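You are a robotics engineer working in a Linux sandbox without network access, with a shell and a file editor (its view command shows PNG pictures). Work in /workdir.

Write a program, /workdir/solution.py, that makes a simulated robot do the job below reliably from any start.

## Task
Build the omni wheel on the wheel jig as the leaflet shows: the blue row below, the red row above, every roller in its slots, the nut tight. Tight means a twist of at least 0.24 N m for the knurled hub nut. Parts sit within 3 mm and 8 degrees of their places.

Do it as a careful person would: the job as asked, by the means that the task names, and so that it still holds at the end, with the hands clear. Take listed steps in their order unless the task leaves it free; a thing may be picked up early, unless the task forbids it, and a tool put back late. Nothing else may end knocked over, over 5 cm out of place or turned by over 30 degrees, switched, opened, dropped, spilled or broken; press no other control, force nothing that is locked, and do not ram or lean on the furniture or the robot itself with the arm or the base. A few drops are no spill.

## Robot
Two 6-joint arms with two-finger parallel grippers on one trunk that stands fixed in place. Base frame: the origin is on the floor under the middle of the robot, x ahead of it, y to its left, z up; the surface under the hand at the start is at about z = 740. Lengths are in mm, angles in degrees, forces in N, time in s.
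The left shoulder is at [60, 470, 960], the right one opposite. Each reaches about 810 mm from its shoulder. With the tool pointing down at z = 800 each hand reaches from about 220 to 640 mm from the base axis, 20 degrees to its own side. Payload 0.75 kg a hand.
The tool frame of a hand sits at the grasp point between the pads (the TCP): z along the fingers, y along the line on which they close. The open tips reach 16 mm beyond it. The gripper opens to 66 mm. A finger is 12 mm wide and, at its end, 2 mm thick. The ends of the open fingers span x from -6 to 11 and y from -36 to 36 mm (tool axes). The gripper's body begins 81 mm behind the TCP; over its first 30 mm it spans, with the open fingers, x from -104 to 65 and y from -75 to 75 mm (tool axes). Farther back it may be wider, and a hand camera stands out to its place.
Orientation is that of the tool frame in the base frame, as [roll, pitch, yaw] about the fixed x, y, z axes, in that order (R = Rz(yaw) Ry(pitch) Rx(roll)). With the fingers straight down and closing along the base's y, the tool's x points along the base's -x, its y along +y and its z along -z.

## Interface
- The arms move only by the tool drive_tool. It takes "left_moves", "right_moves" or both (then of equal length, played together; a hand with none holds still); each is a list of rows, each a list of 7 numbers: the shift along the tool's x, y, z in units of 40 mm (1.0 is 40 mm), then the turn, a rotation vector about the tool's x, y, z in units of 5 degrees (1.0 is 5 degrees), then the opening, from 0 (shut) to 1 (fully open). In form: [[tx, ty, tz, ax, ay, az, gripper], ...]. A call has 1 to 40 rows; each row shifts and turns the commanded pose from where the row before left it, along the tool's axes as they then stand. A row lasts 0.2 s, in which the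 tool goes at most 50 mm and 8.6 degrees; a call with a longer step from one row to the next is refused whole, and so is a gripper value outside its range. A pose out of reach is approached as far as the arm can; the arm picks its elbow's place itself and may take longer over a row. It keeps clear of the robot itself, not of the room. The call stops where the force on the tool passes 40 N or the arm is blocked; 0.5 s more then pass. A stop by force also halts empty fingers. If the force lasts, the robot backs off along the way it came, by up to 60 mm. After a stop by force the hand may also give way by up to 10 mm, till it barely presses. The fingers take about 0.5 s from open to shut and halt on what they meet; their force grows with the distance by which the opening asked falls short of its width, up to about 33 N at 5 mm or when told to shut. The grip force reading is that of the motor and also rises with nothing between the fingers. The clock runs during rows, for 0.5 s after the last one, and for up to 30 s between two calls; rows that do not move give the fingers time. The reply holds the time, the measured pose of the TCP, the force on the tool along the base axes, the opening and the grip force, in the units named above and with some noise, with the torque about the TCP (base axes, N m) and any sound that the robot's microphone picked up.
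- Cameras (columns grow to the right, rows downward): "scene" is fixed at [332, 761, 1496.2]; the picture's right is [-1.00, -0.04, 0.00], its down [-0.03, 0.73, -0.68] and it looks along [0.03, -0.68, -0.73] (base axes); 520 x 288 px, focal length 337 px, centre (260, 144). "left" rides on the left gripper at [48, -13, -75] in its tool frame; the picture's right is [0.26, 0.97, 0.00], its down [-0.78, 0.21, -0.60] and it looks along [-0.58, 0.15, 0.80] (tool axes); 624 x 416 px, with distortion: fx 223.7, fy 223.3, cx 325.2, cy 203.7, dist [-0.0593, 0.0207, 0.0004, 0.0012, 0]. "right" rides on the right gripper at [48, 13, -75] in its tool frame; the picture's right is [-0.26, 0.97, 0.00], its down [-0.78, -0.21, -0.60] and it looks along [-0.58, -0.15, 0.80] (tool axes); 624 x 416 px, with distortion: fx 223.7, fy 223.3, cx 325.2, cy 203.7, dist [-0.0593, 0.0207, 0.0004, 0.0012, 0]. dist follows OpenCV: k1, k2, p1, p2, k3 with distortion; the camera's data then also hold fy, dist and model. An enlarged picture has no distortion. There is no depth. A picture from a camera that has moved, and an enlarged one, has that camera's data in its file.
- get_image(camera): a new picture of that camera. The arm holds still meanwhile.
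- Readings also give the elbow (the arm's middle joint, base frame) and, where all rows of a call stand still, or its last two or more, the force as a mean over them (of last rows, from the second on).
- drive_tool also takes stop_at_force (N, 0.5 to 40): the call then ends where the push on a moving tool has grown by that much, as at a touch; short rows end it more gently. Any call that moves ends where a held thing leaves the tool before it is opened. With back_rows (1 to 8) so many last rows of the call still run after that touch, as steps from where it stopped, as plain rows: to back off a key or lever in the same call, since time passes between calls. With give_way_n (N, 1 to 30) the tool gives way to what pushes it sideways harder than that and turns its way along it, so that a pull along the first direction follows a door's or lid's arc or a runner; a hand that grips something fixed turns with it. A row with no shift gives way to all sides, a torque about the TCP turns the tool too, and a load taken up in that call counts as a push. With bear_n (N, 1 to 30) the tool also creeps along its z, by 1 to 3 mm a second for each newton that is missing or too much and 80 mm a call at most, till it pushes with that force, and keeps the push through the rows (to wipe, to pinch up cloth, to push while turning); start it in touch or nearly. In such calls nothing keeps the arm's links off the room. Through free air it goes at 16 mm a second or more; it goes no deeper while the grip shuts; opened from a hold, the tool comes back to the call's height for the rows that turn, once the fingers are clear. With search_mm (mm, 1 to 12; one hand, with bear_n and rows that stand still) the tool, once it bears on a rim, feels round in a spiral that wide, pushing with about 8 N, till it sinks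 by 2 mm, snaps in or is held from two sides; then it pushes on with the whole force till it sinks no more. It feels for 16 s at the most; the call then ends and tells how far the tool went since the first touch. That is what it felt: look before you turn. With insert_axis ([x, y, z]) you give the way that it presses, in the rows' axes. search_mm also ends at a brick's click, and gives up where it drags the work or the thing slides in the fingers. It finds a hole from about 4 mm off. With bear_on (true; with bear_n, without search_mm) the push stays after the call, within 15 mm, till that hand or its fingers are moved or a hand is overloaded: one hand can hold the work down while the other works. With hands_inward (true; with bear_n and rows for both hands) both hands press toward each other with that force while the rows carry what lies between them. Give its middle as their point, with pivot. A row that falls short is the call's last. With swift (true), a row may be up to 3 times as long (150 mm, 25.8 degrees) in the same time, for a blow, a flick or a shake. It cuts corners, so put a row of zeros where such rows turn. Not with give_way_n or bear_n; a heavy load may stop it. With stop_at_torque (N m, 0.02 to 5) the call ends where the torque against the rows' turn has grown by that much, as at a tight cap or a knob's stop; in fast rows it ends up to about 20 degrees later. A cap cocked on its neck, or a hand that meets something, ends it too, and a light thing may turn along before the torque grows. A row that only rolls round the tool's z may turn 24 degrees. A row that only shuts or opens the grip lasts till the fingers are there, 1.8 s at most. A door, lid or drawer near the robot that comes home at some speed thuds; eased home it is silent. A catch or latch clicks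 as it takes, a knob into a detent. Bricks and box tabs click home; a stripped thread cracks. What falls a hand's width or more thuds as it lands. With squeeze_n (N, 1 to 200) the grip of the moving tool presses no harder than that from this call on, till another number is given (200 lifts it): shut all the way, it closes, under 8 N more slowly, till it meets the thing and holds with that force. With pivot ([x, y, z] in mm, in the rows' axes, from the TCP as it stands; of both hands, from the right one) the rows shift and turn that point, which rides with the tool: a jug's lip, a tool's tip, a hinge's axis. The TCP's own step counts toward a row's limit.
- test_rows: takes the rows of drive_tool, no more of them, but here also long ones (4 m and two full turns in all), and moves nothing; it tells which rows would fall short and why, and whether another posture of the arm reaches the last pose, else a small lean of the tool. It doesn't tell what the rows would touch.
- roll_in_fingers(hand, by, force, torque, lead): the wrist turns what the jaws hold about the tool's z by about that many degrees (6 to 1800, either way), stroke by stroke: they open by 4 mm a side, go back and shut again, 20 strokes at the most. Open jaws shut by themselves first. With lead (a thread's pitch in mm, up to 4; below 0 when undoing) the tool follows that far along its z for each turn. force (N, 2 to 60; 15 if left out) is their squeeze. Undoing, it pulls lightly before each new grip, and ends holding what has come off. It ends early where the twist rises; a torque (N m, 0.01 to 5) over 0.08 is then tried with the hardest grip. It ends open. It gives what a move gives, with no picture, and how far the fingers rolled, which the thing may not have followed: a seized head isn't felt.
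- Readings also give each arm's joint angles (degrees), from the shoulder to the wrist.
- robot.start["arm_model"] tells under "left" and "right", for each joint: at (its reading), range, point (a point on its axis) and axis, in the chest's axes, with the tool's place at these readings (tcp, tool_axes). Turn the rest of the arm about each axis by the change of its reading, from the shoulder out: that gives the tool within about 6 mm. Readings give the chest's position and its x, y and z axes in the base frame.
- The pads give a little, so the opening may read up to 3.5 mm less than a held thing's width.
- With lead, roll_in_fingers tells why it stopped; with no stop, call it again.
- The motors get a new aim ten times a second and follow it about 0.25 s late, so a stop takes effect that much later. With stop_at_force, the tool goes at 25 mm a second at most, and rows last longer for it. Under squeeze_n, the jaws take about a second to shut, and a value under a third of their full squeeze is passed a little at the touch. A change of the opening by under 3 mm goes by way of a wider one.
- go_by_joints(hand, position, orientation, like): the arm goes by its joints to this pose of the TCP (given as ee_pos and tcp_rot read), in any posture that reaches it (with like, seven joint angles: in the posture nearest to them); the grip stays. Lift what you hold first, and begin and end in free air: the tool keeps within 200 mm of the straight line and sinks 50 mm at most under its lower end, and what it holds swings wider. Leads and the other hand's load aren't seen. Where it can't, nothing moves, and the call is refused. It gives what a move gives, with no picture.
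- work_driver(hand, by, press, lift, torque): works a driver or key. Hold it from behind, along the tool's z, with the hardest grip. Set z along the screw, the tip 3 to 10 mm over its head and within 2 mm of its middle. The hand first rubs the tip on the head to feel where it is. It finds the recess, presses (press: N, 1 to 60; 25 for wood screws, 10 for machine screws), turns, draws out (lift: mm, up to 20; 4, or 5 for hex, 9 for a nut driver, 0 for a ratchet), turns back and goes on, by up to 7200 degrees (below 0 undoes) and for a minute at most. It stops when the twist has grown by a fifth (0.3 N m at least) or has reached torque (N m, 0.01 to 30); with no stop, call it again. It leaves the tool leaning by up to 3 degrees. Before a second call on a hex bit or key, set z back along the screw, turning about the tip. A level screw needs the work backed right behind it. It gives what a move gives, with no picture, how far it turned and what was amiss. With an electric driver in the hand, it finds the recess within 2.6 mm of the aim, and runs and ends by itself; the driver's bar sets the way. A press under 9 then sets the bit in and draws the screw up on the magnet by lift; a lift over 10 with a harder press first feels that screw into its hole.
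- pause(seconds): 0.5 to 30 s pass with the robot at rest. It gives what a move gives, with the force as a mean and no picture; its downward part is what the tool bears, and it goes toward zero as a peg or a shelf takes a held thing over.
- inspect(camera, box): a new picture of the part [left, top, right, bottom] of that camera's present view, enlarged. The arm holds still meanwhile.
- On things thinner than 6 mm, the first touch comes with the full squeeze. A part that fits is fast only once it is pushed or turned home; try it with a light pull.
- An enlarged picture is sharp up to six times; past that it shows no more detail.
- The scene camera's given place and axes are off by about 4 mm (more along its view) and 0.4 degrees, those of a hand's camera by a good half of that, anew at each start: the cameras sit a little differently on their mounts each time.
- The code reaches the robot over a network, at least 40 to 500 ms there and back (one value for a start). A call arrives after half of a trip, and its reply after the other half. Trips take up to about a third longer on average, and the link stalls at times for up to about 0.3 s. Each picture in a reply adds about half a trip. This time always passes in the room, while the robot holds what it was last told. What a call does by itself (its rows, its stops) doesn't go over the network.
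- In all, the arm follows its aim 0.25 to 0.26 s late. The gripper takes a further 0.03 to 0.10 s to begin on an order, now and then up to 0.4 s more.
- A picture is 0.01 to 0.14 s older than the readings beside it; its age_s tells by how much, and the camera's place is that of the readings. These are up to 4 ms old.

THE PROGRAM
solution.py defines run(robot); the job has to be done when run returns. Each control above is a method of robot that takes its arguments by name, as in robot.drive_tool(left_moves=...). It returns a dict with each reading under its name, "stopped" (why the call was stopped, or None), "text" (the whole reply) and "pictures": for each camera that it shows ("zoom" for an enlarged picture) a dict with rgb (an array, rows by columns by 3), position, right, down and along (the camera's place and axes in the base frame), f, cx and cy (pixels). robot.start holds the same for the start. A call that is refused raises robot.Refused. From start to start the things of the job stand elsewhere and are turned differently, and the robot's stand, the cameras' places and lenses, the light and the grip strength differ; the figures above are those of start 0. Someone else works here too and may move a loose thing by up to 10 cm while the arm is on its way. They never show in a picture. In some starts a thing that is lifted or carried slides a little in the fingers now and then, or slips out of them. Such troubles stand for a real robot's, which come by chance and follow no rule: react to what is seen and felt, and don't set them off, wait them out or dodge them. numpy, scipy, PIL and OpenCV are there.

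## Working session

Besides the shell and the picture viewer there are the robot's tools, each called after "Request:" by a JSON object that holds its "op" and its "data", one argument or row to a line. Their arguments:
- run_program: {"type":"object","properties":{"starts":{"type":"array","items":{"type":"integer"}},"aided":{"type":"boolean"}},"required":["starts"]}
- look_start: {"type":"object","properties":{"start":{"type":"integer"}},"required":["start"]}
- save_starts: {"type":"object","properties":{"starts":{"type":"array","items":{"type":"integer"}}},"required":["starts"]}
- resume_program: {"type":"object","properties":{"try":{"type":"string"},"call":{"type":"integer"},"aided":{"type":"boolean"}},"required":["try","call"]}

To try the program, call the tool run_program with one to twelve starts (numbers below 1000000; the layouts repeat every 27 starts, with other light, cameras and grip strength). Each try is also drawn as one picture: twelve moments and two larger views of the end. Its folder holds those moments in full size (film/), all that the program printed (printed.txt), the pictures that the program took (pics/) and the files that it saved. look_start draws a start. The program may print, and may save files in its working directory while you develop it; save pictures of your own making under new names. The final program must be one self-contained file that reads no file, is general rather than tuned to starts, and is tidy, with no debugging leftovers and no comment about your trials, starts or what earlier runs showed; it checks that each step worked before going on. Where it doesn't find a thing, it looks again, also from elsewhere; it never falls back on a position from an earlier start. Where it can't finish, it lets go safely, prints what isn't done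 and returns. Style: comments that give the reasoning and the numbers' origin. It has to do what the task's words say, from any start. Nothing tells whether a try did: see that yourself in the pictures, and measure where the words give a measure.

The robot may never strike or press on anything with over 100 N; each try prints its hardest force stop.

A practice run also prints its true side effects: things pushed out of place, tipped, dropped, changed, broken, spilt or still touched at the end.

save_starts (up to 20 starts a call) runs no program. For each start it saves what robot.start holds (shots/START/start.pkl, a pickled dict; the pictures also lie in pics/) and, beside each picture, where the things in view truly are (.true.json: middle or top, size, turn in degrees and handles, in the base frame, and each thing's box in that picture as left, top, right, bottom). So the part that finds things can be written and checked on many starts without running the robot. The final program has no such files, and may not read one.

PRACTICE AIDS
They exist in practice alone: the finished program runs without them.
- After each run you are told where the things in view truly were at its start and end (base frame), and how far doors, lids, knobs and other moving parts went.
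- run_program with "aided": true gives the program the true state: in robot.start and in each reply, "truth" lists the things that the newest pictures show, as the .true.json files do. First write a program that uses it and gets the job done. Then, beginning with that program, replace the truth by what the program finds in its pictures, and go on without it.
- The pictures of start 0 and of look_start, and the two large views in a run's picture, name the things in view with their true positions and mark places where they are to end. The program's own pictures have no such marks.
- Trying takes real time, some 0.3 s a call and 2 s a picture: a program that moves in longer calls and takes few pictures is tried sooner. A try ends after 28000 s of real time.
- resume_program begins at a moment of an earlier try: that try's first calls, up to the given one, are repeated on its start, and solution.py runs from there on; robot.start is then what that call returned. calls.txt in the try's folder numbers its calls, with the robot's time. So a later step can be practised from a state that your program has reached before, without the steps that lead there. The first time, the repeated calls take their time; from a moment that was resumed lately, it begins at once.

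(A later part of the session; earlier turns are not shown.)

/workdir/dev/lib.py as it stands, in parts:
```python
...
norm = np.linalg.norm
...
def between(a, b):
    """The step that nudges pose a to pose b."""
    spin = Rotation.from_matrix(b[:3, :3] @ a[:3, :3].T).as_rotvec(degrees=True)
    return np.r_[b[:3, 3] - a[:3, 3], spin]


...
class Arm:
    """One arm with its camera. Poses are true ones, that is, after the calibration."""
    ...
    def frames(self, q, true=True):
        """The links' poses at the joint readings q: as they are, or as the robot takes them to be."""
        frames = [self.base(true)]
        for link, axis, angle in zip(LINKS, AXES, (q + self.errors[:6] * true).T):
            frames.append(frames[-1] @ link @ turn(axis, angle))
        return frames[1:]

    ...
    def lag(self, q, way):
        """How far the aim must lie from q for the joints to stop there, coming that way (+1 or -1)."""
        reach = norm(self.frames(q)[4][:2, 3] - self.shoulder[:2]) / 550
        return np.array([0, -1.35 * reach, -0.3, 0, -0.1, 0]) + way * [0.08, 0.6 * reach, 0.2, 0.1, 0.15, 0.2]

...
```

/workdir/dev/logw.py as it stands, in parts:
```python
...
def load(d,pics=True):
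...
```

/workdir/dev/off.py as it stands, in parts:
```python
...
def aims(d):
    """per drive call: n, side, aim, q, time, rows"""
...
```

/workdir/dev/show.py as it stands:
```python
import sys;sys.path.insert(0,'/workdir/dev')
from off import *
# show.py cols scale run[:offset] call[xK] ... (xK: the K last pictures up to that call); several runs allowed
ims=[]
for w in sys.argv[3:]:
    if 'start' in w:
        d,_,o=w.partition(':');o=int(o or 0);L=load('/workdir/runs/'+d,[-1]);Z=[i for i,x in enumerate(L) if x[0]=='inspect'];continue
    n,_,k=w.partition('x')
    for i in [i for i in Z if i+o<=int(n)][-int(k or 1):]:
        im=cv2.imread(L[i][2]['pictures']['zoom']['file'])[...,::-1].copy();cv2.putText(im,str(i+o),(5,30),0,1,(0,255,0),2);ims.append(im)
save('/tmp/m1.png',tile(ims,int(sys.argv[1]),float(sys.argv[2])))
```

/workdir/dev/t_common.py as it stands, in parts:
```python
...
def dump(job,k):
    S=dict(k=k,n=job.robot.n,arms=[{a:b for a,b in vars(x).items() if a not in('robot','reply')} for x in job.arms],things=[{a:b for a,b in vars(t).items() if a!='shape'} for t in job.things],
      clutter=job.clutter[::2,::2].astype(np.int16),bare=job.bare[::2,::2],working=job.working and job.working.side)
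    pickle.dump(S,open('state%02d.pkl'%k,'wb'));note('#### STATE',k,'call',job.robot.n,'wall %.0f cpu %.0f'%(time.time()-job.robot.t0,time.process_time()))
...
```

```bash
cd /workdir && export OMP_NUM_THREADS=1; grep -v "^  at" runs/018_start4/notes.txt | cut -c1-170
```

```text
right 1.02 True
saw 1005 nut [-0.0 -0.6 -0.3 1.2 -0.4 -0.0] 0.68
saw 1007 nut [0.0 0.5 0.5 -1.4 0.4 -0.0] 0.60
closing [-0.3 0.6 0.1 -1.1 -0.5 -0.0]
closed [0.4 1.0 -0.6 -1.0 -0.7 0.0] 32.50 17.30
in hand 1018 [0.3 -0.8 -1.4 -0.2 1.1 0.1] 0.51 [5.8 -0.8 19.4] 32.50
in hand 1022 [0.4 -0.1 -0.7 -0.2 0.6 0.1] 0.49 [6.2 -0.9 18.8] 32.50
above 1033 [0.3 0.3 -1.2 -1.1 0.0 0.1] z 862.7 F [-3.7 -3.1 -0.7] Tz 0.01 t6 -0.04 lag6 -0.7 w 32.70 18.30 []
down1 1035 [0.1 0.1 1.5 -1.2 0.1 0.1] z 862.4 F [-1.5 -2.6 2.3] Tz 0.03 t6 -0.02 lag6 -0.8 w 32.70 17.60 []
down-2 1036 [-0.0 0.4 2.3 -1.1 0.0 0.1] z 860.2 F [1.6 0.8 3.8] Tz 0.03 t6 0.00 lag6 -0.8 w 32.70 18.00 []
down-5 1037 [0.4 0.8 5.2 -1.0 -0.0 0.0] z 860.2 F [-4.0 -3.7 6.2] Tz 0.05 t6 -0.02 lag6 -0.8 w 32.70 17.40 []
down-8 1038 [1.1 1.6 8.3 -0.7 -0.3 0.0] z 860.3 F [-0.5 -1.0 8.7] Tz 0.03 t6 -0.02 lag6 -0.8 w 32.70 17.30 []
in hand 1040 [0.3 0.1 -0.3 -0.4 2.2 0.2] 0.56 [6.5 -0.8 18.4] 32.70
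nut on hub [0.6 0.6 72.2 2.4 4.1 169.8]
check 1053 jig [511.9 -52.3 739.3] hub [0.5 0.0 0.9 -0.8 0.9 -58.8]
    nut [0.1 -0.0 7.2 1.6 0.9 169.8] 0.66
sweep 6.04 21 27
saw 1056 nut [-0.0 -0.3 0.0 0.4 0.2 -0.0] 0.72
shut 1062 [-0.2 1.0 -0.8 -0.8 -0.3 0.4] z 861.0 F [-2.1 -1.5 1.4] Tz -0.05 t6 -0.06 lag6 -0.3 w 33.30 8.60 []
 turn 1063 [1.1 3.1 1.0 0.1 -0.4 -0.0] z 861.3 F [10.9 8.1 -6.1] Tz 0.07 t6 0.00 lag6 -0.2 w 33.30 8.60 []
 turn 1064 [-0.2 2.1 1.0 -0.2 0.0 -0.2] z 861.3 F [-4.2 -5.0 -7.2] Tz 0.02 t6 0.03 lag6 -0.4 w 33.30 8.50 []
 turn 1065 [1.3 3.0 8.7 0.6 -0.6 -0.4] z 869.0 F [-9.9 -12.3 -2.1] Tz 0.10 t6 0.04 lag6 -0.1 w 32.20 8.00 []
 turn 1066 [1.7 3.0 8.9 0.7 -0.5 -0.2] z 869.2 F [-9.6 -12.1 -1.3] Tz 0.08 t6 -0.00 lag6 0.1 w 32.20 7.80 []
open 1067 [1.7 3.3 8.9 0.7 -0.6 -0.1] z 869.2 F [-1.7 -1.8 -0.2] Tz 0.05 t6 0.06 lag6 0.1 w 48.50 0.10 []
back 1070 [-0.3 6.6 14.3 0.9 -1.2 0.1] z 876.1 F [-11.8 -7.8 0.2] Tz 0.01 t6 0.02 lag6 -0.5 w 48.50 0.00 []
centred 1073 [0.1 -0.4 10.8 -1.3 -1.4 0.3] z 872.6 F [1.3 1.4 -1.3] Tz -0.14 t6 0.06 lag6 -0.0 w 48.50 0.10 []
shut 1074 [-0.6 -1.6 10.5 -1.7 -1.0 -0.0] z 872.4 F [-3.5 -2.3 -1.7] Tz -0.09 t6 0.02 lag6 -0.6 w 0.10 20.70 []
 turn 1075 [1.7 5.4 8.0 0.8 -0.9 -0.0] z 868.3 F [13.1 10.7 -2.5] Tz 0.05 t6 0.03 lag6 -0.1 w 0.10 20.90 []
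 turn 1076 [1.1 3.7 7.8 0.6 -0.4 -0.2] z 868.1 F [-5.1 -5.9 -2.5] Tz 0.01 t6 0.06 lag6 -0.2 w 0.10 20.40 []
 turn 1077 [0.4 6.3 12.4 1.1 -0.7 0.1] z 872.7 F [-9.1 -11.2 -0.4] Tz 0.05 t6 0.06 lag6 0.2 w 0.10 20.30 []
 turn 1078 [1.1 4.5 12.2 1.2 -0.9 -0.4] z 872.5 F [-9.2 -11.6 0.8] Tz 0.10 t6 0.02 lag6 -0.4 w 0.10 20.40 []
open 1079 [0.8 4.0 12.0 1.1 -0.8 -0.5] z 872.4 F [-1.3 -0.8 1.1] Tz -0.09 t6 -0.02 lag6 -0.4 w 47.20 0.00 []
back 1082 [-0.1 6.4 14.7 0.7 -1.4 0.1] z 876.5 F [-13.7 -9.7 0.7] Tz -0.12 t6 0.02 lag6 -0.6 w 47.20 0.10 []
centred 1084 [-0.4 0.8 12.4 -0.8 -0.9 -0.1] z 874.2 F [-5.9 -3.7 -0.2] Tz -0.09 t6 -0.00 lag6 -0.4 w 47.20 0.10 []
shut 1085 [0.0 0.3 12.2 -0.8 -1.0 -0.1] z 874.0 F [0.8 0.6 1.7] Tz 0.03 t6 -0.01 lag6 -0.3 w 0.10 0.10 []
 turn 1086 [1.2 6.2 8.2 0.7 -0.7 -0.1] z 868.5 F [11.2 8.7 -2.7] Tz 0.07 t6 -0.06 lag6 -0.5 w 0.10 0.00 []
 turn 1087 [-0.0 5.4 8.4 0.7 -0.8 -0.1] z 868.7 F [-4.2 -4.5 -1.7] Tz 0.01 t6 0.04 lag6 -0.6 w 0.10 0.10 []
 turn 1088 [0.3 5.1 12.3 1.2 -0.7 -0.2] z 872.6 F [-9.3 -11.1 -0.5] Tz 0.12 t6 -0.01 lag6 -0.2 w 0.10 0.10 []
 turn 1089 [1.1 5.5 12.4 1.2 -0.8 -0.0] z 872.7 F [-9.6 -12.3 0.1] Tz 0.10 t6 0.03 lag6 0.1 w 0.10 0.10 []
open 1090 [0.7 4.9 12.2 1.0 -0.7 -0.1] z 872.5 F [-1.6 -0.9 0.7] Tz -0.07 t6 -0.04 lag6 0.1 w 47.80 0.00 []
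back 1093 [-1.0 6.5 15.0 0.9 -1.2 -0.2] z 876.8 F [-13.8 -9.0 -0.6] Tz -0.14 t6 0.05 lag6 -0.8 w 47.80 0.00 []
centred 1095 [0.1 -0.2 11.6 -1.3 -1.5 -0.1] z 873.4 F [-3.2 -2.2 -0.4] Tz -0.10 t6 0.02 lag6 -0.6 w 47.80 0.00 []
check 1106 jig [511.9 -52.0 739.4] hub [0.3 -0.3 0.9 -0.6 0.8 -58.8]
    nut [-0.3 0.1 6.1 2.8 -1.8 169.8] 0.68
saw 1109 nut [-0.3 -0.0 0.2 0.1 -0.3 -0.0] 0.69
shut 1117 [-0.3 1.3 -3.0 -1.0 -0.2 0.1] z 857.7 F [-13.4 -9.0 -0.2] Tz -0.13 t6 0.02 lag6 -0.5 w 33.40 8.50 []
 turn 1118 [0.3 2.8 -1.2 -0.3 0.1 -0.2] z 858.0 F [15.3 10.6 -6.8] Tz 0.05 t6 0.04 lag6 -0.7 w 33.20 8.00 []
 turn 1119 [-0.6 1.1 -0.8 -0.1 0.2 -0.3] z 858.4 F [-3.6 -5.4 -6.8] Tz 0.00 t6 0.04 lag6 -0.3 w 32.50 9.40 []
 turn 1120 [-0.4 1.6 3.1 0.1 -0.1 -0.3] z 862.3 F [-10.7 -12.8 -5.6] Tz 0.10 t6 0.01 lag6 -0.1 w 32.50 9.70 []
 turn 1121 [-0.4 1.2 3.1 0.3 -0.0 -0.6] z 862.3 F [-11.5 -14.4 -5.3] Tz 0.11 t6 -0.00 lag6 -0.3 w 32.50 9.40 []
open 1122 [-0.7 0.8 2.9 0.1 0.0 -0.6] z 862.1 F [-4.4 -5.0 -0.5] Tz 0.05 t6 0.05 lag6 -0.3 w 47.40 0.00 []
back 1125 [0.5 5.9 14.6 0.9 -1.3 -0.3] z 875.3 F [-11.0 -7.5 -0.6] Tz -0.06 t6 -0.04 lag6 -0.8 w 47.40 0.10 []
centred 1127 [0.6 -0.3 11.4 -1.0 -1.3 -0.2] z 872.1 F [5.5 2.7 -0.3] Tz -0.12 t6 0.04 lag6 -0.4 w 47.40 0.00 []
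shut 1128 [-0.6 -1.0 11.4 -1.1 -0.9 -0.1] z 872.1 F [-3.7 -1.2 -1.2] Tz -0.12 t6 0.02 lag6 -0.4 w 0.10 0.10 []
 turn 1129 [2.6 5.1 8.8 0.8 -1.0 -0.2] z 868.0 F [13.3 9.9 -2.0] Tz 0.06 t6 0.03 lag6 -0.4 w 0.10 0.00 []
 turn 1130 [1.1 4.5 8.8 0.8 -0.9 -0.4] z 867.9 F [3.8 3.6 -0.4] Tz -0.03 t6 0.04 lag6 -0.9 w 0.10 0.10 []
 turn 1131 [0.2 5.3 12.8 1.3 -1.1 -0.3] z 872.0 F [-10.3 -11.4 1.0] Tz 0.10 t6 0.01 lag6 -0.6 w 0.10 0.10 []
 turn 1132 [0.4 4.4 12.6 0.9 -1.1 -0.2] z 871.8 F [-9.6 -11.4 0.0] Tz 0.11 t6 0.01 lag6 -0.4 w 0.10 0.10 []
open 1133 [0.0 3.6 12.8 0.7 -0.9 -0.3] z 871.9 F [0.1 -0.7 0.3] Tz -0.05 t6 -0.06 lag6 -0.4 w 48.00 0.00 []
back 1136 [1.4 6.4 14.7 1.0 -1.5 -0.3] z 875.3 F [0.9 0.5 2.5] Tz 0.09 t6 0.01 lag6 -0.8 w 48.00 0.10 []
centred 1138 [-0.5 -0.1 11.3 -0.9 -1.1 0.2] z 872.0 F [-8.0 -4.9 -0.7] Tz -0.10 t6 0.03 lag6 -0.3 w 48.00 0.20 []
shut 1139 [-0.8 -1.0 11.0 -1.2 -0.9 0.1] z 871.6 F [-2.4 -1.2 -0.5] Tz -0.02 t6 0.01 lag6 -0.6 w 0.00 0.00 []
 turn 1140 [2.6 4.4 8.5 0.7 -1.0 -0.3] z 867.7 F [14.2 10.2 -2.7] Tz 0.08 t6 -0.03 lag6 -0.5 w 0.00 0.10 []
 turn 1141 [-0.1 3.8 8.4 0.6 -0.5 -0.2] z 867.6 F [-5.3 -6.4 -2.2] Tz 0.01 t6 0.04 lag6 -0.5 w 0.00 0.00 []
 turn 1142 [1.4 3.9 12.8 1.1 -0.9 -0.5] z 872.0 F [-9.6 -11.4 0.4] Tz 0.09 t6 0.01 lag6 -0.4 w 0.00 0.00 []
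 turn 1143 [1.6 4.5 12.8 1.1 -1.0 -0.5] z 872.0 F [-9.0 -11.3 0.2] Tz 0.10 t6 0.02 lag6 -0.5 w 0.00 0.10 []
open 1144 [1.2 4.8 12.7 1.1 -1.0 -0.5] z 871.9 F [1.8 2.1 1.1] Tz -0.05 t6 -0.01 lag6 -0.5 w 47.80 0.00 []
back 1147 [0.6 6.1 14.2 0.6 -1.5 -0.4] z 874.8 F [-13.6 -9.1 -0.5] Tz -0.12 t6 -0.01 lag6 -1.1 w 47.80 0.00 []
centred 1150 [-0.6 -0.8 10.9 -1.3 -1.2 0.0] z 871.6 F [0.9 1.3 1.1] Tz 0.09 t6 -0.00 lag6 -0.9 w 47.80 0.10 []
check 1161 jig [511.9 -52.1 739.6] hub [0.3 -0.2 0.6 -0.7 0.7 -58.8]
    nut [-0.5 0.4 6.2 3.2 -3.2 169.8] 0.67
#### STATE 20 call 1161 wall 430 cpu 5
```

```bash
cd /workdir && export OMP_NUM_THREADS=1; rm -f /tmp/m1.png; python dev/show.py 4 0.55 018_start4:1002 1034 1039 1053x3 1068 1106x2 1123 1161x3
```

```text
(no output)
```

View /tmp/m1.png

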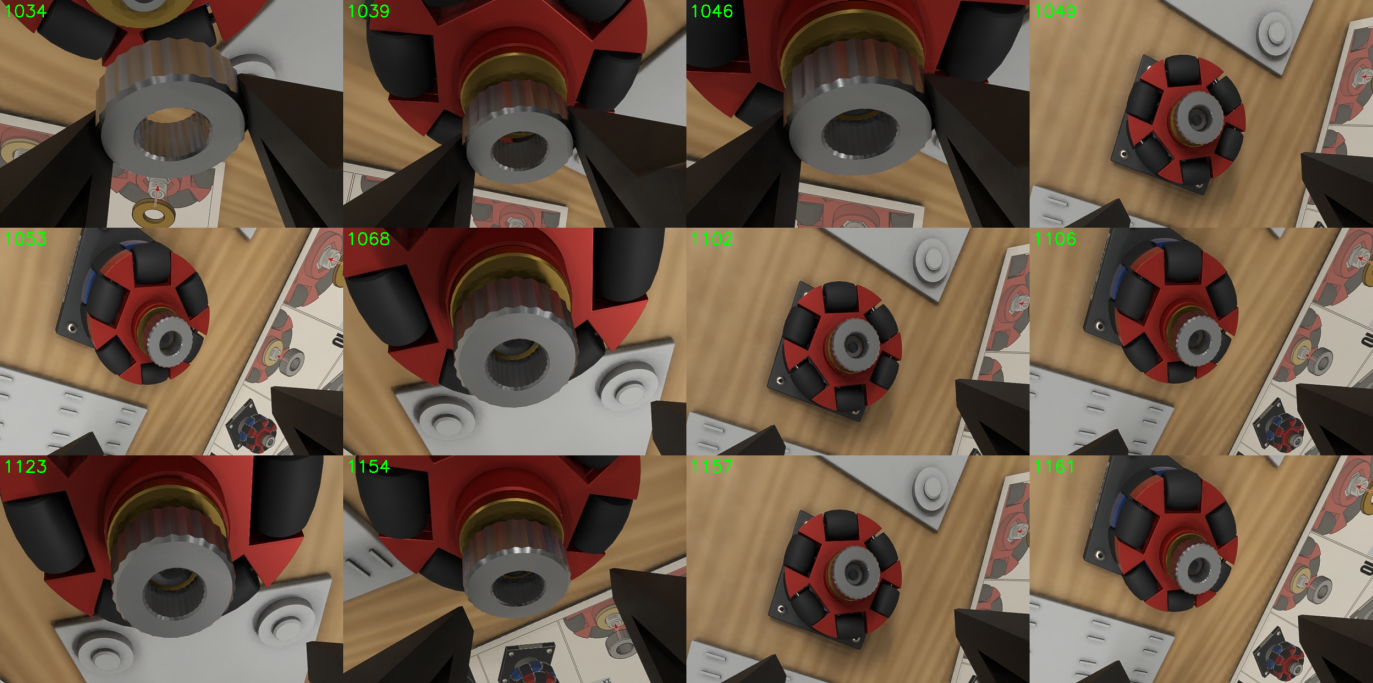

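```bash
cd /workdir && export OMP_NUM_THREADS=1; cat > dev/t_lag.py <<'E'
import sys;sys.path.insert(0,'/workdir/dev')
from off import *
D={}
for s in (0,4,8,14):
    A=aims(f'/workdir/runs/016_start{s}');last={};bad=False
    for i,side,aim,q,t,rows,J,r in A:
        if 'out of reach' in r['text']: break
        if side in last and not r['stopped']: D.setdefault((s,side),[]).append((i,aim,q,last[side][0],last[side][1],rows,r[side+'_gripper_width'],r[side+'_grip_force']))
        last[side]=(aim,q)
pickle.dump(D,open('/tmp/lag.pkl','wb'))
a=Arm(None,'left')
for k,v in D.items():
    aim,q,la,lq=[np.array([x[j] for x in v]) for j in (1,2,3,4)]
    reach=norm(a.frames(q)[4][:,:2,3]-a.shoulder[:2],axis=1)/550
    print(k,len(v))
    for j in range(6):
        d=q[:,j]-lq[:,j];m=np.abs(d)>0.25;y=(aim-q)[m,j];w=np.sign(d[m]);o=''
        for lo,hi in((0,.7),(.7,.9),(.9,1.2)):
            mm=(reach[m]>lo)&(reach[m]<=hi)
            if min((mm&(w>0)).sum(),(mm&(w<0)).sum())<3: o+=' '*26;continue
            u,dn=np.median(y[mm&(w>0)]),np.median(y[mm&(w<0)]);sd=1.48*np.median(np.abs(y[mm]-np.where(w[mm]>0,u,dn)))
            o+='  c %5.2f h %5.2f sd %4.2f'%((u+dn)/2,(u-dn)/2,sd)
        print('  j',j,o)
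E
python dev/t_lag.py
```

```text
(0, 'right') 289
  j 0                             c  0.13 h  0.18 sd 0.19  c  0.06 h  0.10 sd 0.10
  j 1                             c -0.79 h  0.72 sd 0.17  c -0.87 h  0.86 sd 0.31
  j 2                             c -0.80 h  0.35 sd 0.37  c -1.21 h  0.09 sd 0.43
  j 3                             c -0.09 h  0.15 sd 0.27  c -0.19 h  0.06 sd 0.29
  j 4                             c  0.21 h  0.09 sd 0.33  c  0.31 h  0.06 sd 0.33
  j 5   c  0.30 h  0.00 sd 0.30  c  0.10 h  0.13 sd 0.37  c  0.11 h  0.10 sd 0.34
(0, 'left') 526
  j 0                             c  0.09 h  0.11 sd 0.10  c  0.06 h  0.11 sd 0.09
  j 1   c -0.60 h  0.61 sd 0.40  c -1.01 h  0.83 sd 0.22  c -1.42 h  0.92 sd 0.36
  j 2                             c -0.36 h  0.34 sd 0.33  c -0.03 h  0.17 sd 0.59
  j 3   c -0.12 h  0.21 sd 0.13  c  0.01 h  0.22 sd 0.27  c -0.01 h  0.21 sd 0.27
  j 4   c -0.32 h  0.06 sd 0.21  c -0.30 h  0.16 sd 0.46  c -0.57 h  0.08 sd 0.39
  j 5   c  0.42 h  0.07 sd 0.22  c  0.09 h  0.09 sd 0.24  c  0.25 h  0.08 sd 0.26
(4, 'right') 549
  j 0                             c -0.08 h  0.09 sd 0.32  c -0.24 h  0.11 sd 0.17
  j 1   c -0.09 h  0.37 sd 0.29  c -0.75 h  0.84 sd 0.53  c -0.38 h  0.70 sd 0.79
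  j 2                             c -0.30 h  0.32 sd 0.44  c -0.05 h  0.09 sd 0.84
  j 3   c -0.67 h  0.15 sd 0.59  c  0.10 h -0.02 sd 0.41  c -0.03 h  0.09 sd 0.24
  j 4   c  0.27 h  0.07 sd 0.33  c -0.04 h  0.19 sd 0.32  c  0.05 h  0.06 sd 0.40
  j 5   c -0.10 h  0.07 sd 0.45  c -0.27 h  0.13 sd 0.43  c -0.24 h  0.14 sd 0.32
(4, 'left') 154
  j 0                             c  0.08 h  0.13 sd 0.14  c  0.02 h  0.07 sd 0.13
  j 1   c -0.87 h  0.50 sd 0.34  c -1.12 h  0.75 sd 0.14  c -2.01 h  0.81 sd 0.69
  j 2                             c -0.04 h  0.25 sd 0.28  c  0.72 h  0.19 sd 1.11
  j 3   c  0.22 h  0.34 sd 0.71  c  0.06 h  0.34 sd 0.28  c  0.15 h  0.16 sd 0.33
  j 4   c -0.30 h  0.22 sd 0.17  c -0.15 h  0.17 sd 0.14  c -0.74 h  0.02 sd 0.59
  j 5   c  0.07 h  0.43 sd 0.44  c  0.06 h  0.29 sd 0.22  c -0.06 h  0.08 sd 0.41
(8, 'right') 94
  j 0                             c -0.04 h  0.08 sd 0.01  c -0.03 h  0.12 sd 0.09
  j 1                             c -1.12 h  0.63 sd 0.19  c -1.28 h  0.79 sd 0.19
  j 2                             c -0.40 h  0.35 sd 0.28  c -0.61 h  0.16 sd 0.32
  j 3                             c  0.11 h  0.18 sd 0.02  c  0.18 h  0.06 sd 0.24
  j 4                             c  0.11 h  0.19 sd 0.18  c  0.16 h  0.06 sd 0.28
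  j 5                             c -0.02 h  0.11 sd 0.12  c  0.02 h  0.02 sd 0.25
(8, 'left') 291
  j 0                             c  0.13 h  0.08 sd 0.18  c  0.12 h  0.11 sd 0.18
  j 1   c -0.74 h  0.63 sd 0.20  c -1.13 h  0.82 sd 0.18  c -1.31 h  0.82 sd 0.35
  j 2                             c -0.43 h  0.36 sd 0.26  c -0.68 h  0.11 sd 0.40
  j 3   c  0.13 h  0.20 sd 0.19  c  0.09 h  0.10 sd 0.20  c  0.14 h  0.13 sd 0.24
  j 4   c  0.06 h  0.19 sd 0.18  c  0.04 h  0.11 sd 0.27  c  0.15 h  0.08 sd 0.37
  j 5   c -0.23 h -0.04 sd 0.43  c -0.00 h  0.13 sd 0.20  c -0.02 h  0.01 sd 0.31
(14, 'right') 12
  j 0                                                                               
  j 1                                                                               
  j 2                             c -0.49 h  0.20 sd 0.07                          
  j 3                                                                               
  j 4                             c  0.01 h -0.02 sd 0.03                          
  j 5                             c -0.16 h  0.03 sd 0.22                          
(14, 'left') 75
  j 0                             c -0.02 h  0.13 sd 0.04  c -0.04 h  0.09 sd 0.09
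  j 1   c -0.73 h  0.72 sd 0.24  c -1.11 h  0.73 sd 0.12  c -1.02 h  0.82 sd 0.15
  j 2   c -0.35 h  0.36 sd 0.22  c -0.31 h  0.24 sd 0.32  c -0.71 h  0.20 sd 0.22
  j 3   c -0.04 h  0.01 sd 0.06                            c  0.16 h  0.17 sd 0.23
  j 4   c -0.26 h  0.13 sd 0.38  c -0.23 h  0.12 sd 0.15  c -0.05 h  0.13 sd 0.20
  j 5   c  0.05 h  0.07 sd 0.18  c  0.17 h  0.15 sd 0.12  c -0.04 h  0.08 sd 0.09
```

```bash
cd /workdir && export OMP_NUM_THREADS=1; cat > /tmp/d.py <<'E'
import sys;sys.path.insert(0,'/workdir/dev')
from off import *
D=pickle.load(open('/tmp/lag.pkl','rb'))
for k in ((0,'right'),(0,'left'),(4,'right'),(4,'left'),(8,'left')):
    a=Arm(None,k[1]);R=[]
    for i,aim,q,la,lq,rows,w,g in D[k]:
        if np.abs(q-lq)[1:3].min()>1:
            T=a.frames(q+a.lag(q,np.sign(q-lq)),False)[-1];C=a.frames(aim,False)[-1]
            R.append(np.r_[i,between(C,T)])
    R=np.array(R);print(k)
    for c in np.array_split(R,7): print('  ',np.median(c,0).round(1), np.std(c,0)[1:].round(1))
L=load('/workdir/runs/016_start4',False)
for i,x in enumerate(L):
    if x[2]['stopped']: print(i,x[2]['stopped'], [l for l in x[2]['text'].split('\n') if 'command' in l])
E
python /tmp/d.py
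```

```text
(0, 'right')
   [37.  -1.  -0.3  0.1 -0.   0.1  0. ] [1.1 0.9 1.7 0.2 0.3 0.1]
   [252.   -2.2  -1.9  -0.4   0.1  -0.   -0.1] [1.3 1.2 3.2 0.2 0.3 0.1]
   [361.   -1.8  -2.8  -0.9   0.1   0.2  -0.1] [1.1 0.7 1.9 0.2 0.1 0.2]
   [512.   -1.3  -2.2   0.6   0.2   0.   -0. ] [1.  0.6 1.9 0.2 0.3 0.2]
   [798.5  -0.7  -1.3   1.8   0.2   0.2  -0.1] [1.3 1.1 2.5 0.3 0.2 0.2]
   [864.   -0.8  -1.4   0.5   0.1   0.1  -0.2] [0.9 1.2 2.5 0.3 0.3 0.2]
   [946.5  -0.5  -1.1  -0.9   0.2  -0.   -0.2] [1.2 1.1 2.9 0.3 0.3 0.2]
(0, 'left')
   [100.   -0.5   0.3  -0.1   0.1   0.    0.1] [1.2 1.2 1.8 0.2 0.2 0.2]
   [201.5  -1.3   0.7  -0.7   0.3   0.4   0.1] [1.1 1.4 3.1 0.3 0.3 0.1]
   [336.5  -1.3  -0.    2.4  -0.    0.2   0.2] [0.9 1.  2.6 0.3 0.2 0.2]
   [491.5  -1.5   0.1   2.    0.2   0.3   0.1] [0.8 1.1 3.4 0.3 0.3 0.2]
   [632.5  -0.4  -0.4  -0.6   0.3   0.4   0.2] [0.9 0.8 3.2 0.3 0.3 0.2]
   [759.5   0.   -0.6   0.1   0.2   0.2   0.2] [1.  1.  3.3 0.3 0.3 0.2]
   [1012.5   -0.2    0.4   -0.3    0.1    0.2    0.2] [1.2 1.  2.9 0.2 0.3 0.2]
(4, 'right')
   [55.  -0.2 -0.3  0.5 -0.   0.1 -0.1] [1.2 1.3 2.8 0.2 0.3 0.2]
   [260.   -0.7   0.3   8.3   1.   -0.6  -0.2] [1.6 1.4 6.3 0.6 0.4 0.2]
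   [380.   -0.9   2.3  11.3   1.   -0.8   0. ] [1.2 1.4 5.2 0.3 0.4 0.2]
   [493.   -0.4   3.1  10.9   0.9  -1.   -0. ] [1.1 1.3 2.5 0.3 0.3 0.2]
   [701.    1.    3.3   8.4   1.   -1.2   0. ] [2.3 1.7 3.7 0.2 0.3 0.2]
   [810.    1.3   5.1   9.6   1.   -1.2  -0.1] [1.4 1.6 2.5 0.3 0.4 0.2]
   [917.    0.8   4.8   9.9   0.9  -1.   -0.1] [1.4 1.2 3.2 0.2 0.3 0.1]
(4, 'left')
   [76.  -0.5  0.1  1.1  0.1  0.1  0.1] [0.6 0.8 1.7 0.2 0.3 0.1]
   [141.5  -0.4  -0.8   0.3   0.1   0.2   0.1] [0.6 1.2 1.4 0.4 0.1 0.1]
   [209.5   0.9   0.    0.3   0.2   0.1   0.1] [1.2 1.  2.6 0.2 0.2 0.2]
   [250.5   0.6  -2.4   0.2  -0.    0.2   0.1] [0.6 0.8 1.2 0.2 0.1 0.1]
   [606.5   0.6  -2.3  -3.    0.1   0.5   0. ] [0.9 1.  3.6 0.4 0.2 0.1]
   [661.5   0.7  -1.4  -3.2   0.2   0.3   0.1] [1.  0.8 3.7 0.3 0.3 0.2]
   [952.5   0.   -2.   -3.1   0.2   0.4  -0. ] [0.5 0.7 2.2 0.3 0.2 0.2]
(8, 'left')
   [84.  -0.9 -0.2  0.2  0.1  0.1 -0. ] [0.8 0.8 2.  0.2 0.3 0.2]
   [131.5  -0.2  -0.1   0.1  -0.    0.2   0.2] [1.3 1.1 2.  0.2 0.2 0.3]
   [196.5  -0.2   0.5  -1.8  -0.1   0.3  -0. ] [1.1 0.9 3.2 0.2 0.4 0.2]
   [284.5  -0.3  -0.3  -0.8   0.    0.    0.1] [0.7 0.6 2.1 0.2 0.2 0.2]
   [343.   -0.5  -2.1  -0.4  -0.2  -0.1  -0.2] [0.8 0.6 1.4 0.3 0.3 0.2]
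   [468.5  -2.3  -2.2  -0.2  -0.1  -0.   -0.1] [1.5 0.8 2.7 0.2 0.3 0.2]
   [530.   -1.4  -1.8   1.3  -0.3  -0.3  -0.2] [0.9 1.  2.6 0.7 0.3 0.6]
234 stopped in row 9 (right hand): the held thing left the tool; the commanded pose is now the measured one ['stopped in row 9 (right hand): the held thing left the tool; the commanded pose is now the measured one']
```

```bash
cd /workdir && export OMP_NUM_THREADS=1; cat > /tmp/d.py <<'E'
import sys;sys.path.insert(0,'/workdir/dev')
from off import *
A=aims('/workdir/runs/016_start0');a=Arm(None,'left')
for i,side,aim,q,t,rows,J,r in A:
    if 1089<=i<=1103: print(i,rows,q.round(1),(aim-q).round(2),a.frames(q,False)[-1][2,3].round(1),a.frames(aim,False)[-1][2,3].round(1))
E
python /tmp/d.py
for s in 0 4; do echo; grep -A1 -E "^(saw|in hand)" runs/016_start$s/notes.txt | grep "  at" | awk '{printf "%s ", $5}'; echo; grep -E "^closing" runs/016_start$s/notes.txt | awk '{printf "%s ", $4}'; echo;  grep -E "^releasing" runs/016_start$s/notes.txt | awk '{printf "%s ", $4}'; done
```

```text
1089 8 [ -57.6   45.4   72.8  -16.    56.6 -112.5] [ 0.05 -2.16 -0.64  0.12  0.2  -0.22] 793.3 817.0
1091 37 [ -41.4   51.1   39.9   -5.9   76.6 -155.7] [ 0.1  -0.94 -0.33 -0.12 -0.34  0.18] 902.7 915.2
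1092 6 [ -41.4   51.4   44.4   -5.9   71.5 -155.2] [ 0.12 -0.07 -0.96 -0.23  0.38  0.18] 876.0 882.4
1094 6 [ -41.3   51.8   48.6   -6.6   66.7 -154.5] [ 0.19 -2.32  0.69 -0.27 -0.95  0.33] 851.2 872.8
1095 2 [ -41.3   51.2   49.5   -6.6   65.8 -154.4] [ 0.17 -2.62  0.27  0.02 -0.51  0.14] 852.3 879.3
1096 2 [ -41.3   51.    49.6   -6.4   65.7 -154.4] [ 0.18 -2.85  0.51  0.03 -0.86  0.06] 854.6 882.9
1097 1 [ -41.3   50.9   49.7   -6.2   65.2 -154.6] [ 0.17 -2.73  0.35 -0.08 -0.53  0.16] 855.1 882.9
1098 3 [ -41.3   50.8   50.9   -6.2   63.9 -154.6] [ 0.16 -2.27 -0.32 -0.18 -0.02  0.29] 850.5 876.9
1099 2 [ -41.3   50.7   50.9   -6.2   63.7 -154.6] [ 0.16 -2.01 -0.04 -0.3  -0.34  0.46] 850.8 873.2
1100 2 [ -41.4   50.7   51.    -6.2   63.4 -154.5] [ 0.23 -1.74  0.11 -0.42 -0.53  0.52] 850.7 869.4
1101 1 [ -41.4   50.7   51.2   -6.2   63.1 -154.3] [ 0.21 -1.72 -0.07 -0.4  -0.23  0.32] 850.2 869.4
1102 6 [ -41.3   50.5   48.6   -6.7   67.  -154.4] [ 0.14 -2.64 -0.04 -0.12 -0.22 -0.1 ] 864.6 893.6
1103 7 [ -40.9   47.7   49.    -6.8   70.3 -154.5] [ 0.1  -3.12  0.61 -0.01 -0.85  0.15] 890.1 920.2

-1.0 1.6 2.2 0.7 0.7 0.9 0.3 1.8 -0.1 -0.3 1.8 0.7 -0.4 -0.3 4.9 -1.0 2.6 1.3 0.4 -2.6 -1.5 -0.6 5.7 2.5 0.4 0.9 2.2 0.1 3.6 0.8 1.1 0.5 1.1 -2.8 -0.1 -0.3 1.6 4.0 -0.3 -3.4 3.1 0.8 4.4 0.4 5.4 1.1 1.6 -14.3 
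0.4 0.3 0.3 -2.1 -0.5 -0.3 0.2 0.8 -1.8 -0.6 -1.5 -0.2 0.3 -0.5 -0.3 -0.2 -1.1 0.4 -1.1 -0.1 -1.3 -1.4 -1.3 0.1 
1.2 0.7 0.7 1.2 0.3 -2.9 1.2 -6.5 1.3 -2.5 1.2 1.5 -1.5 3.7 1.2 -1.9 0.9 1.5 -0.2 0.1 0.3 -0.7 5.6 6.7 
0.5 0.3 3.3 1.4 1.2 2.1 2.0 7.1 3.5 5.4 4.7 7.8 3.4 4.2 2.3 2.5 -1.6 3.4 2.8 7.0 1.3 2.9 1.7 -0.0 -9.3 -1.3 -7.1 5.3 2.8 3.0 -1.1 3.8 3.3 4.3 4.4 1.8 5.0 5.4 3.8 3.3 -2.2 2.9 0.2 
0.4 -0.5 -2.9 -0.3 0.0 -0.7 -1.4 2.1 -0.6 -0.8 1.3 0.3 0.1 1.1 0.5 -1.3 0.4 -3.7 0.8 0.2 0.3 0.4 
1.1 1.2 1.1 6.2 0.8 1.6 -0.6 -0.4 -3.9 -1.0 -2.4 21.0 18.3 -0.3 1.4 -2.6 -1.0 -2.0 -2.8 6.8 -0.1 
```

```bash
cd /workdir && for s in 0 4 8; do echo "-- $s"; grep -E "^(== |check|    [a-z]|TROUBLE|releasing)" runs/016_start$s/notes.txt | awk '/^== /{p=$0; sub(/\[[^]]*\]/,"",p); sub(/== plan /,"",p)} /^releasing/{r=$2" "$3" "$4} /^    [a-z]/{$1=""; print p" | "r" |"$0} /^TROUBLE/{print}' | cut -c1-150; done
```

```text
-- 0
204 blue disc  left 1.41 54 True [18.0 18.3] | [0.3 0.3 1.2 | disc [0.4 0.2 1.1 0.1 0.0 121.4] 0.63
249 roller  right 7.64 34.60 True [1.2 34.9] | [0.6 -0.0 0.3 | [-1.4 -0.1 0.4] [-2.9 1.8] 0.56
291 roller  left 8.05 34.60 True [35.0 25.1] | [-0.4 -0.2 -2.9 | [1.2 -0.8 0.6] [3.8 -0.2] 0.21
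377 roller  left 10.82 34.60 True [20.0 19.8] | [-0.0 -0.3 -6.5 | [1.0 1.4 -0.3] [-1.0 -1.0] 0.29
465 roller  left 6.04 34.60 True [20.0 10.8] | [0.0 0.3 -2.5 | [-0.1 0.1 1.0] [4.8 -3.9] 0.25
548 roller  left 4.18 34.60 True [20.0 15.0] | [0.0 -0.2 1.5 | [-0.0 -0.3 0.3] [0.7 0.2] 0.53
589 roller  left 5.62 34.60 True [0.5 7.3] | [0.5 -0.5 -1.5 | [-1.0 0.0 0.7] [-0.1 -0.3] 0.57
631 blue cover  left 1.35 38 True [16.1 24.2] | [0.4 -0.1 3.7 | cover [-0.0 0.4 1.3 0.4 -0.1 120.7] 0.66
677 red disc  left 1.15 54 True [15.3 14.9] | [0.9 -0.3 1.2 | disc [-0.3 0.1 0.9 0.7 -0.0 179.9] 0.65
721 roller  left 5.17 34.60 True [0.3 25.3] | [-0.0 0.4 -1.9 | [-0.6 0.0 0.3] [0.2 0.8] 0.53
769 roller  right 10.56 34.60 True [0.7 45.4] | [0.4 0.0 0.9 | [-0.2 -0.0 0.1] [1.2 1.2] 0.45
840 roller  left 2.51 34.60 True [0.3 5.0] | [0.5 0.1 -0.2 | [0.4 0.1 0.3] [-0.9 -2.0] 0.40
882 roller  right 9.75 34.60 True [25.0 35.2] | [-0.0 0.6 0.1 | [0.7 -0.2 1.9] [0.4 -0.8] 0.46
931 roller  right 4.36 34.60 True [5.1 25.4] | [-0.0 0.1 0.3 | [-0.8 -0.2 1.1] [1.2 -1.8] 0.46
969 roller  left 12.00 34.60 True [20.0 24.8] | [-0.0 0.1 -0.7 | [-0.1 0.1 0.3] [0.5 1.4] 0.46
1022 red cover  left 1.24 38 True [17.8 21.4] | [0.8 -0.4 5.6 | cover [-0.2 -0.1 1.4 -0.2 0.6 119.5] 0.70
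1072 washer  left 5.02 36 True [13.2 14.8] | [0.7 -0.6 6.7 | [0.5 -0.1 1.3 -1.0 -0.8 48.8] 0.85
-- 4
TROUBLE 234 stopped in row 9 (right hand): the held thing left the tool; the commanded pose is now the measured one [444.7 70.8 798.5]
254 blue disc  right 4.87 54 True [33.1 33.5] | [-0.3 0.7 6.2 | disc [0.0 0.6 1.1 0.6 0.1 -1.0] 0.62
310 roller  right 11.22 34.60 True [30.0 20.9] | [-0.3 -0.5 0.8 | [-0.7 0.2 0.5] [-0.3 -1.1] 0.49
380 roller  right 5.73 34.60 True [5.0 25.1] | [-0.6 -0.3 -0.6 | [-1.1 0.2 0.4] [0.6 2.3] 0.53
419 roller  right 18.99 34.60 True [12.4 25.9] | [0.6 -0.2 -0.4 | [-0.1 -0.4 0.3] [-0.7 -0.6] 0.51
457 roller  right 5.36 34.60 True [1.1 7.4] | [-0.4 -0.3 -3.9 | [1.0 -0.3 0.8] [0.0 -1.0] 0.53
504 roller  right 4.07 34.60 True [15.0 20.2] | [0.4 0.0 -1.0 | [-0.3 -0.2 0.2] [-0.5 0.1] 0.56
545 roller  right 5.83 34.60 True [30.0 15.0] | [-0.3 0.1 -2.4 | [-0.9 -0.2 0.9] [-0.5 -1.2] 0.44
586 blue cover  left 5.79 38 True [30.0 30.2] | [0.6 -0.8 21.0 | cover [0.4 -0.3 1.3 -0.1 -0.3 0.9] 0.69
631 red disc  left 7.65 54 True [33.4 32.8] | [0.5 -0.5 18.3 | disc [0.1 0.1 1.1 -0.5 -0.6 60.4] 0.67
670 roller  right 8.68 34.60 True [5.0 25.1] | [0.2 0.0 -0.3 | [-0.6 0.4 0.5] [-1.0 -1.4] 0.53
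711 roller  right 9.46 34.60 True [5.0 18.0] | [0.3 0.3 1.4 | [-0.0 -0.3 0.6] [0.3 -1.4] 0.50
754 roller  right 3.02 34.60 True [0.3 15.1] | [0.7 -0.2 -2.6 | [-0.1 0.0 0.7] [-0.7 -1.8] 0.47
794 roller  right 2.66 34.60 True [0.7 10.3] | [-0.6 -0.2 -1.0 | [1.0 -0.3 0.7] [-0.2 1.5] 0.49
833 roller  right 7.56 34.60 True [1.2 20.5] | [0.6 -0.0 -2.0 | [-0.0 0.3 0.7] [-0.8 -1.7] 0.48
874 roller  right 10.46 34.60 True [5.1 25.6] | [-0.3 0.1 -2.8 | [-1.0 -0.2 0.6] [1.1 1.0] 0.49
916 red cover  left 4.98 38 True [26.0 33.2] | [1.3 -1.2 6.8 | cover [0.2 0.3 1.2 0.6 0.0 -61.8] 0.69
961 washer  right 4.52 36 True [14.5 14.5] | [0.2 1.0 -0.1 | [0.9 0.3 1.0 0.7 0.0 -0.2] 0.84
-- 8
206 blue disc  left 1.93 54 True [20.9 21.3] | [-1.1 0.2 2.1 | disc [-0.0 0.3 1.0 -0.1 -0.5 60.8] 0.59
279 roller  left 5.21 34.60 True [20.0 14.8] | [-0.3 -0.4 -0.7 | [0.7 -0.4 0.8] [-1.2 -1.3] 0.45
TROUBLE 331 the roller is not where it was [377.5 215.8 795.7]
352 roller  left 3.56 34.60 True [0.4 20.3] | [-0.1 0.2 -0.2 | [-0.7 -0.0 1.1] [0.0 2.0] 0.46
393 roller  right 11.07 34.60 True [21.0 45.6] | [0.1 0.4 0.4 | [0.8 -0.7 2.6] [0.5 0.3] 0.47
465 roller  left 13.68 34.60 True [20.0 40.0] | [0.6 -0.2 -1.0 | [-0.4 -0.3 0.3] [-0.5 -0.5] 0.50
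511 roller  left 6.52 34.60 True [0.5 30.5] | [-0.1 0.2 0.7 | [0.5 0.2 0.6] [-0.8 -1.1] 0.50
555 roller  left 15.07 34.60 True [5.0 18.4] | [0.1 -0.0 2.2 | [1.8 2.6 -0.1] [2.9 0.7] 0.01
601 blue cover  left 1.81 38 True [21.5 25.4] | [7.4 -1.3 42.1 | cover [-0.6 0.1 -3.4 0.2 0.1 61.8] 0.46
652 red disc  left 1.59 54 True [18.2 18.3] | [-0.5 0.2 2.0 | disc [-0.1 -0.1 -5.2 -0.3 -0.0 0.6] 0.61
696 roller  left 14.57 22.20 True [20.0 24.9] | [0.3 -0.1 1.3 | [-0.6 -0.1 1.1] [1.6 2.3] 0.53
771 roller  left 3.97 34.60 True [20.0 15.0] | [0.0 0.3 -1.0 | [-0.7 -0.2 0.8] [-0.1 -1.8] 0.48
847 roller  left 3.96 34.60 True [20.0 10.4] | [-0.3 0.5 -3.6 | [-0.1 0.4 1.5] [-0.4 0.5] 0.40
888 roller  right 8.44 34.60 True [0.4 45.4] | [-0.4 0.4 1.1 | [-1.4 -1.1 3.8] [0.7 -0.1] 0.39
957 roller  left 9.83 34.60 True [25.0 30.3] | [0.2 -0.2 1.0 | [0.6 0.1 0.9] [0.7 2.6] 0.51
999 roller  left 13.64 34.60 True [20.0 25.9] | [0.3 0.6 -2.1 | [0.9 0.2 0.9] [-0.4 -2.0] 0.49
1039 red cover  left 1.37 38 True [15.3 20.9] | [-0.2 -0.3 2.1 | cover [0.2 -0.2 -5.0 -0.1 0.1 -59.7] 0.74
1081 washer  left 1.33 36 True [17.6 17.7] | [0.0 -0.0 1.2 | [0.0 -1.0 0.7 -0.2 -3.2 179.3] 0.83
```

```bash
cd /workdir && export OMP_NUM_THREADS=1; sed -n '/== plan 555/,/== plan 601/p' runs/016_start8/notes.txt | cut -c1-130;  sed -n '/== plan 586/,/== plan 631/p' runs/016_start4/notes.txt | sed -n '/goal cost/,$p' | cut -c1-130; rm -f /tmp/m1.png; python dev/show.py 4 0.5 016_start8 601x8
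```

```text
== plan 555 roller [473.3 142.3 751.1] left 15.07 34.60 True [5.0 18.4]
saw 558 roller [-0.6 -0.1 0.3 0.0 0.0 -0.2] 0.58
saw 560 roller [-0.0 -0.0 0.4 -0.4 -0.3 -0.3] 0.57
  at 23.08 [-0.1 -1.5 2.0 -0.3 -0.5 -0.2] [1.5 -1.1 3.0]
  at 10 [-0.9 0.6 1.1 0.4 -0.2 -0.0] [-2.0 0.8 4.0]
  at 5 [1.2 0.3 -0.1 0.4 -0.7 -0.0] [-2.1 0.5 2.4]
  at 2 [0.4 0.1 -0.4 0.3 -0.5 -0.0] [-2.7 1.9 2.1]
  at 0 [-0.2 0.6 -0.7 0.4 -0.3 -0.0] [-3.2 2.9 3.5]
closing [-0.2 0.6 -0.7 0.4 -0.3 -0.0]
closed [-0.3 1.1 -2.1 0.6 -0.3 0.1] 33.80 19.50
in hand 570 [0.3 0.1 -1.9 -3.2 -0.0 1.1] 0.65 [3.5 0.1 8.5] 33.80
goal cost 1005.00
in hand 575 [0.3 -0.0 -0.5 -0.2 0.0 0.1] 0.48 [3.8 0.1 7.9] 33.80
saw 576 blue disc [2.2 -1.5 0.1 -0.0 0.3 1.8] 0.12
  at 12 [-132.1 50.9 9.7 1.0 -2.8 0.5] [-1.1 -0.2 1.5]
  at 7 [-0.5 23.2 34.1 -13.7 -58.0 -6.3] [11.7 -3.7 -3.6]
  at 4 [2.0 5.5 32.0 -17.4 -56.8 0.8] [1.2 0.3 2.7]
  at 1.50 [-1.6 0.9 6.8 -20.3 -57.0 -0.0] [-0.1 0.4 2.3]
  at 0 [-1.0 0.7 2.7 -20.9 -57.4 0.3] [0.4 -0.4 4.2]
releasing [0.1 -0.0 2.2 -21.3 -58.1 0.0]
check 601 jig [568.3 92.7 739.7] hub [0.3 0.5 -0.1 -1.6 -0.9 2.1]
    roller [1.8 2.6 -0.1] [2.9 0.7] 0.01
#### STATE 9 call 601
== plan 601 blue cover [417.6 381.9 754.3] left 1.81 38 True [21.5 25.4]
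goal cost 8.02
in hand 607 [0.6 0.0 -0.4 -1.4 0.1 -2.1] 0.62 [10.2 -0.2 22.1] 36.40
  at 65.00 [-3.0 -0.4 -9.3 1.2 1.0 0.1] [15.5 -19.4 -2.5]
  at 60.00 [-1.6 -0.3 -2.4 1.3 0.4 0.0] [6.5 -7.6 -3.6]
  at 57.00 [0.1 -0.0 -1.6 1.2 -0.2 -0.1] [8.6 -11.5 -3.5]
  at 50.00 [0.2 -0.4 3.5 1.1 -0.4 -0.1] [11.5 -14.7 -2.1]
  at 44.00 [1.0 -1.3 6.6 0.7 -0.6 -0.2] [10.3 -13.5 -2.0]
  at 38.00 [-0.1 0.4 7.4 1.1 -0.2 0.0] [-2.1 3.7 -3.2]
  at 30.40 [0.0 -0.1 12.3 0.9 -0.4 -0.1] [4.0 -5.7 -0.2]
  at 22.80 [1.2 -1.0 17.6 0.4 -0.7 -0.1] [2.2 -2.6 0.8]
  at 15.20 [1.0 -1.8 21.5 0.1 -0.8 -0.1] [2.9 -3.3 4.9]
  at 7.60 [0.3 -0.4 17.8 0.6 -0.3 0.1] [-11.5 15.4 0.4]
  at 0.00 [0.6 -0.8 21.0 0.6 -0.4 0.1] [-5.4 5.4 2.4]
releasing [0.6 -0.8 21.0 0.6 -0.4 0.1]
check 631 jig [512.3 -51.7 739.2] hub [-0.0 -0.4 0.9 1.7 1.2 -59.3]
    blue cover [0.4 -0.3 1.3 -0.1 -0.3 0.9] 0.69
#### STATE 10 call 631
== plan 631 red disc [572.9 76.2 757.9] left 7.65 54 True [33.4 32.8]
```

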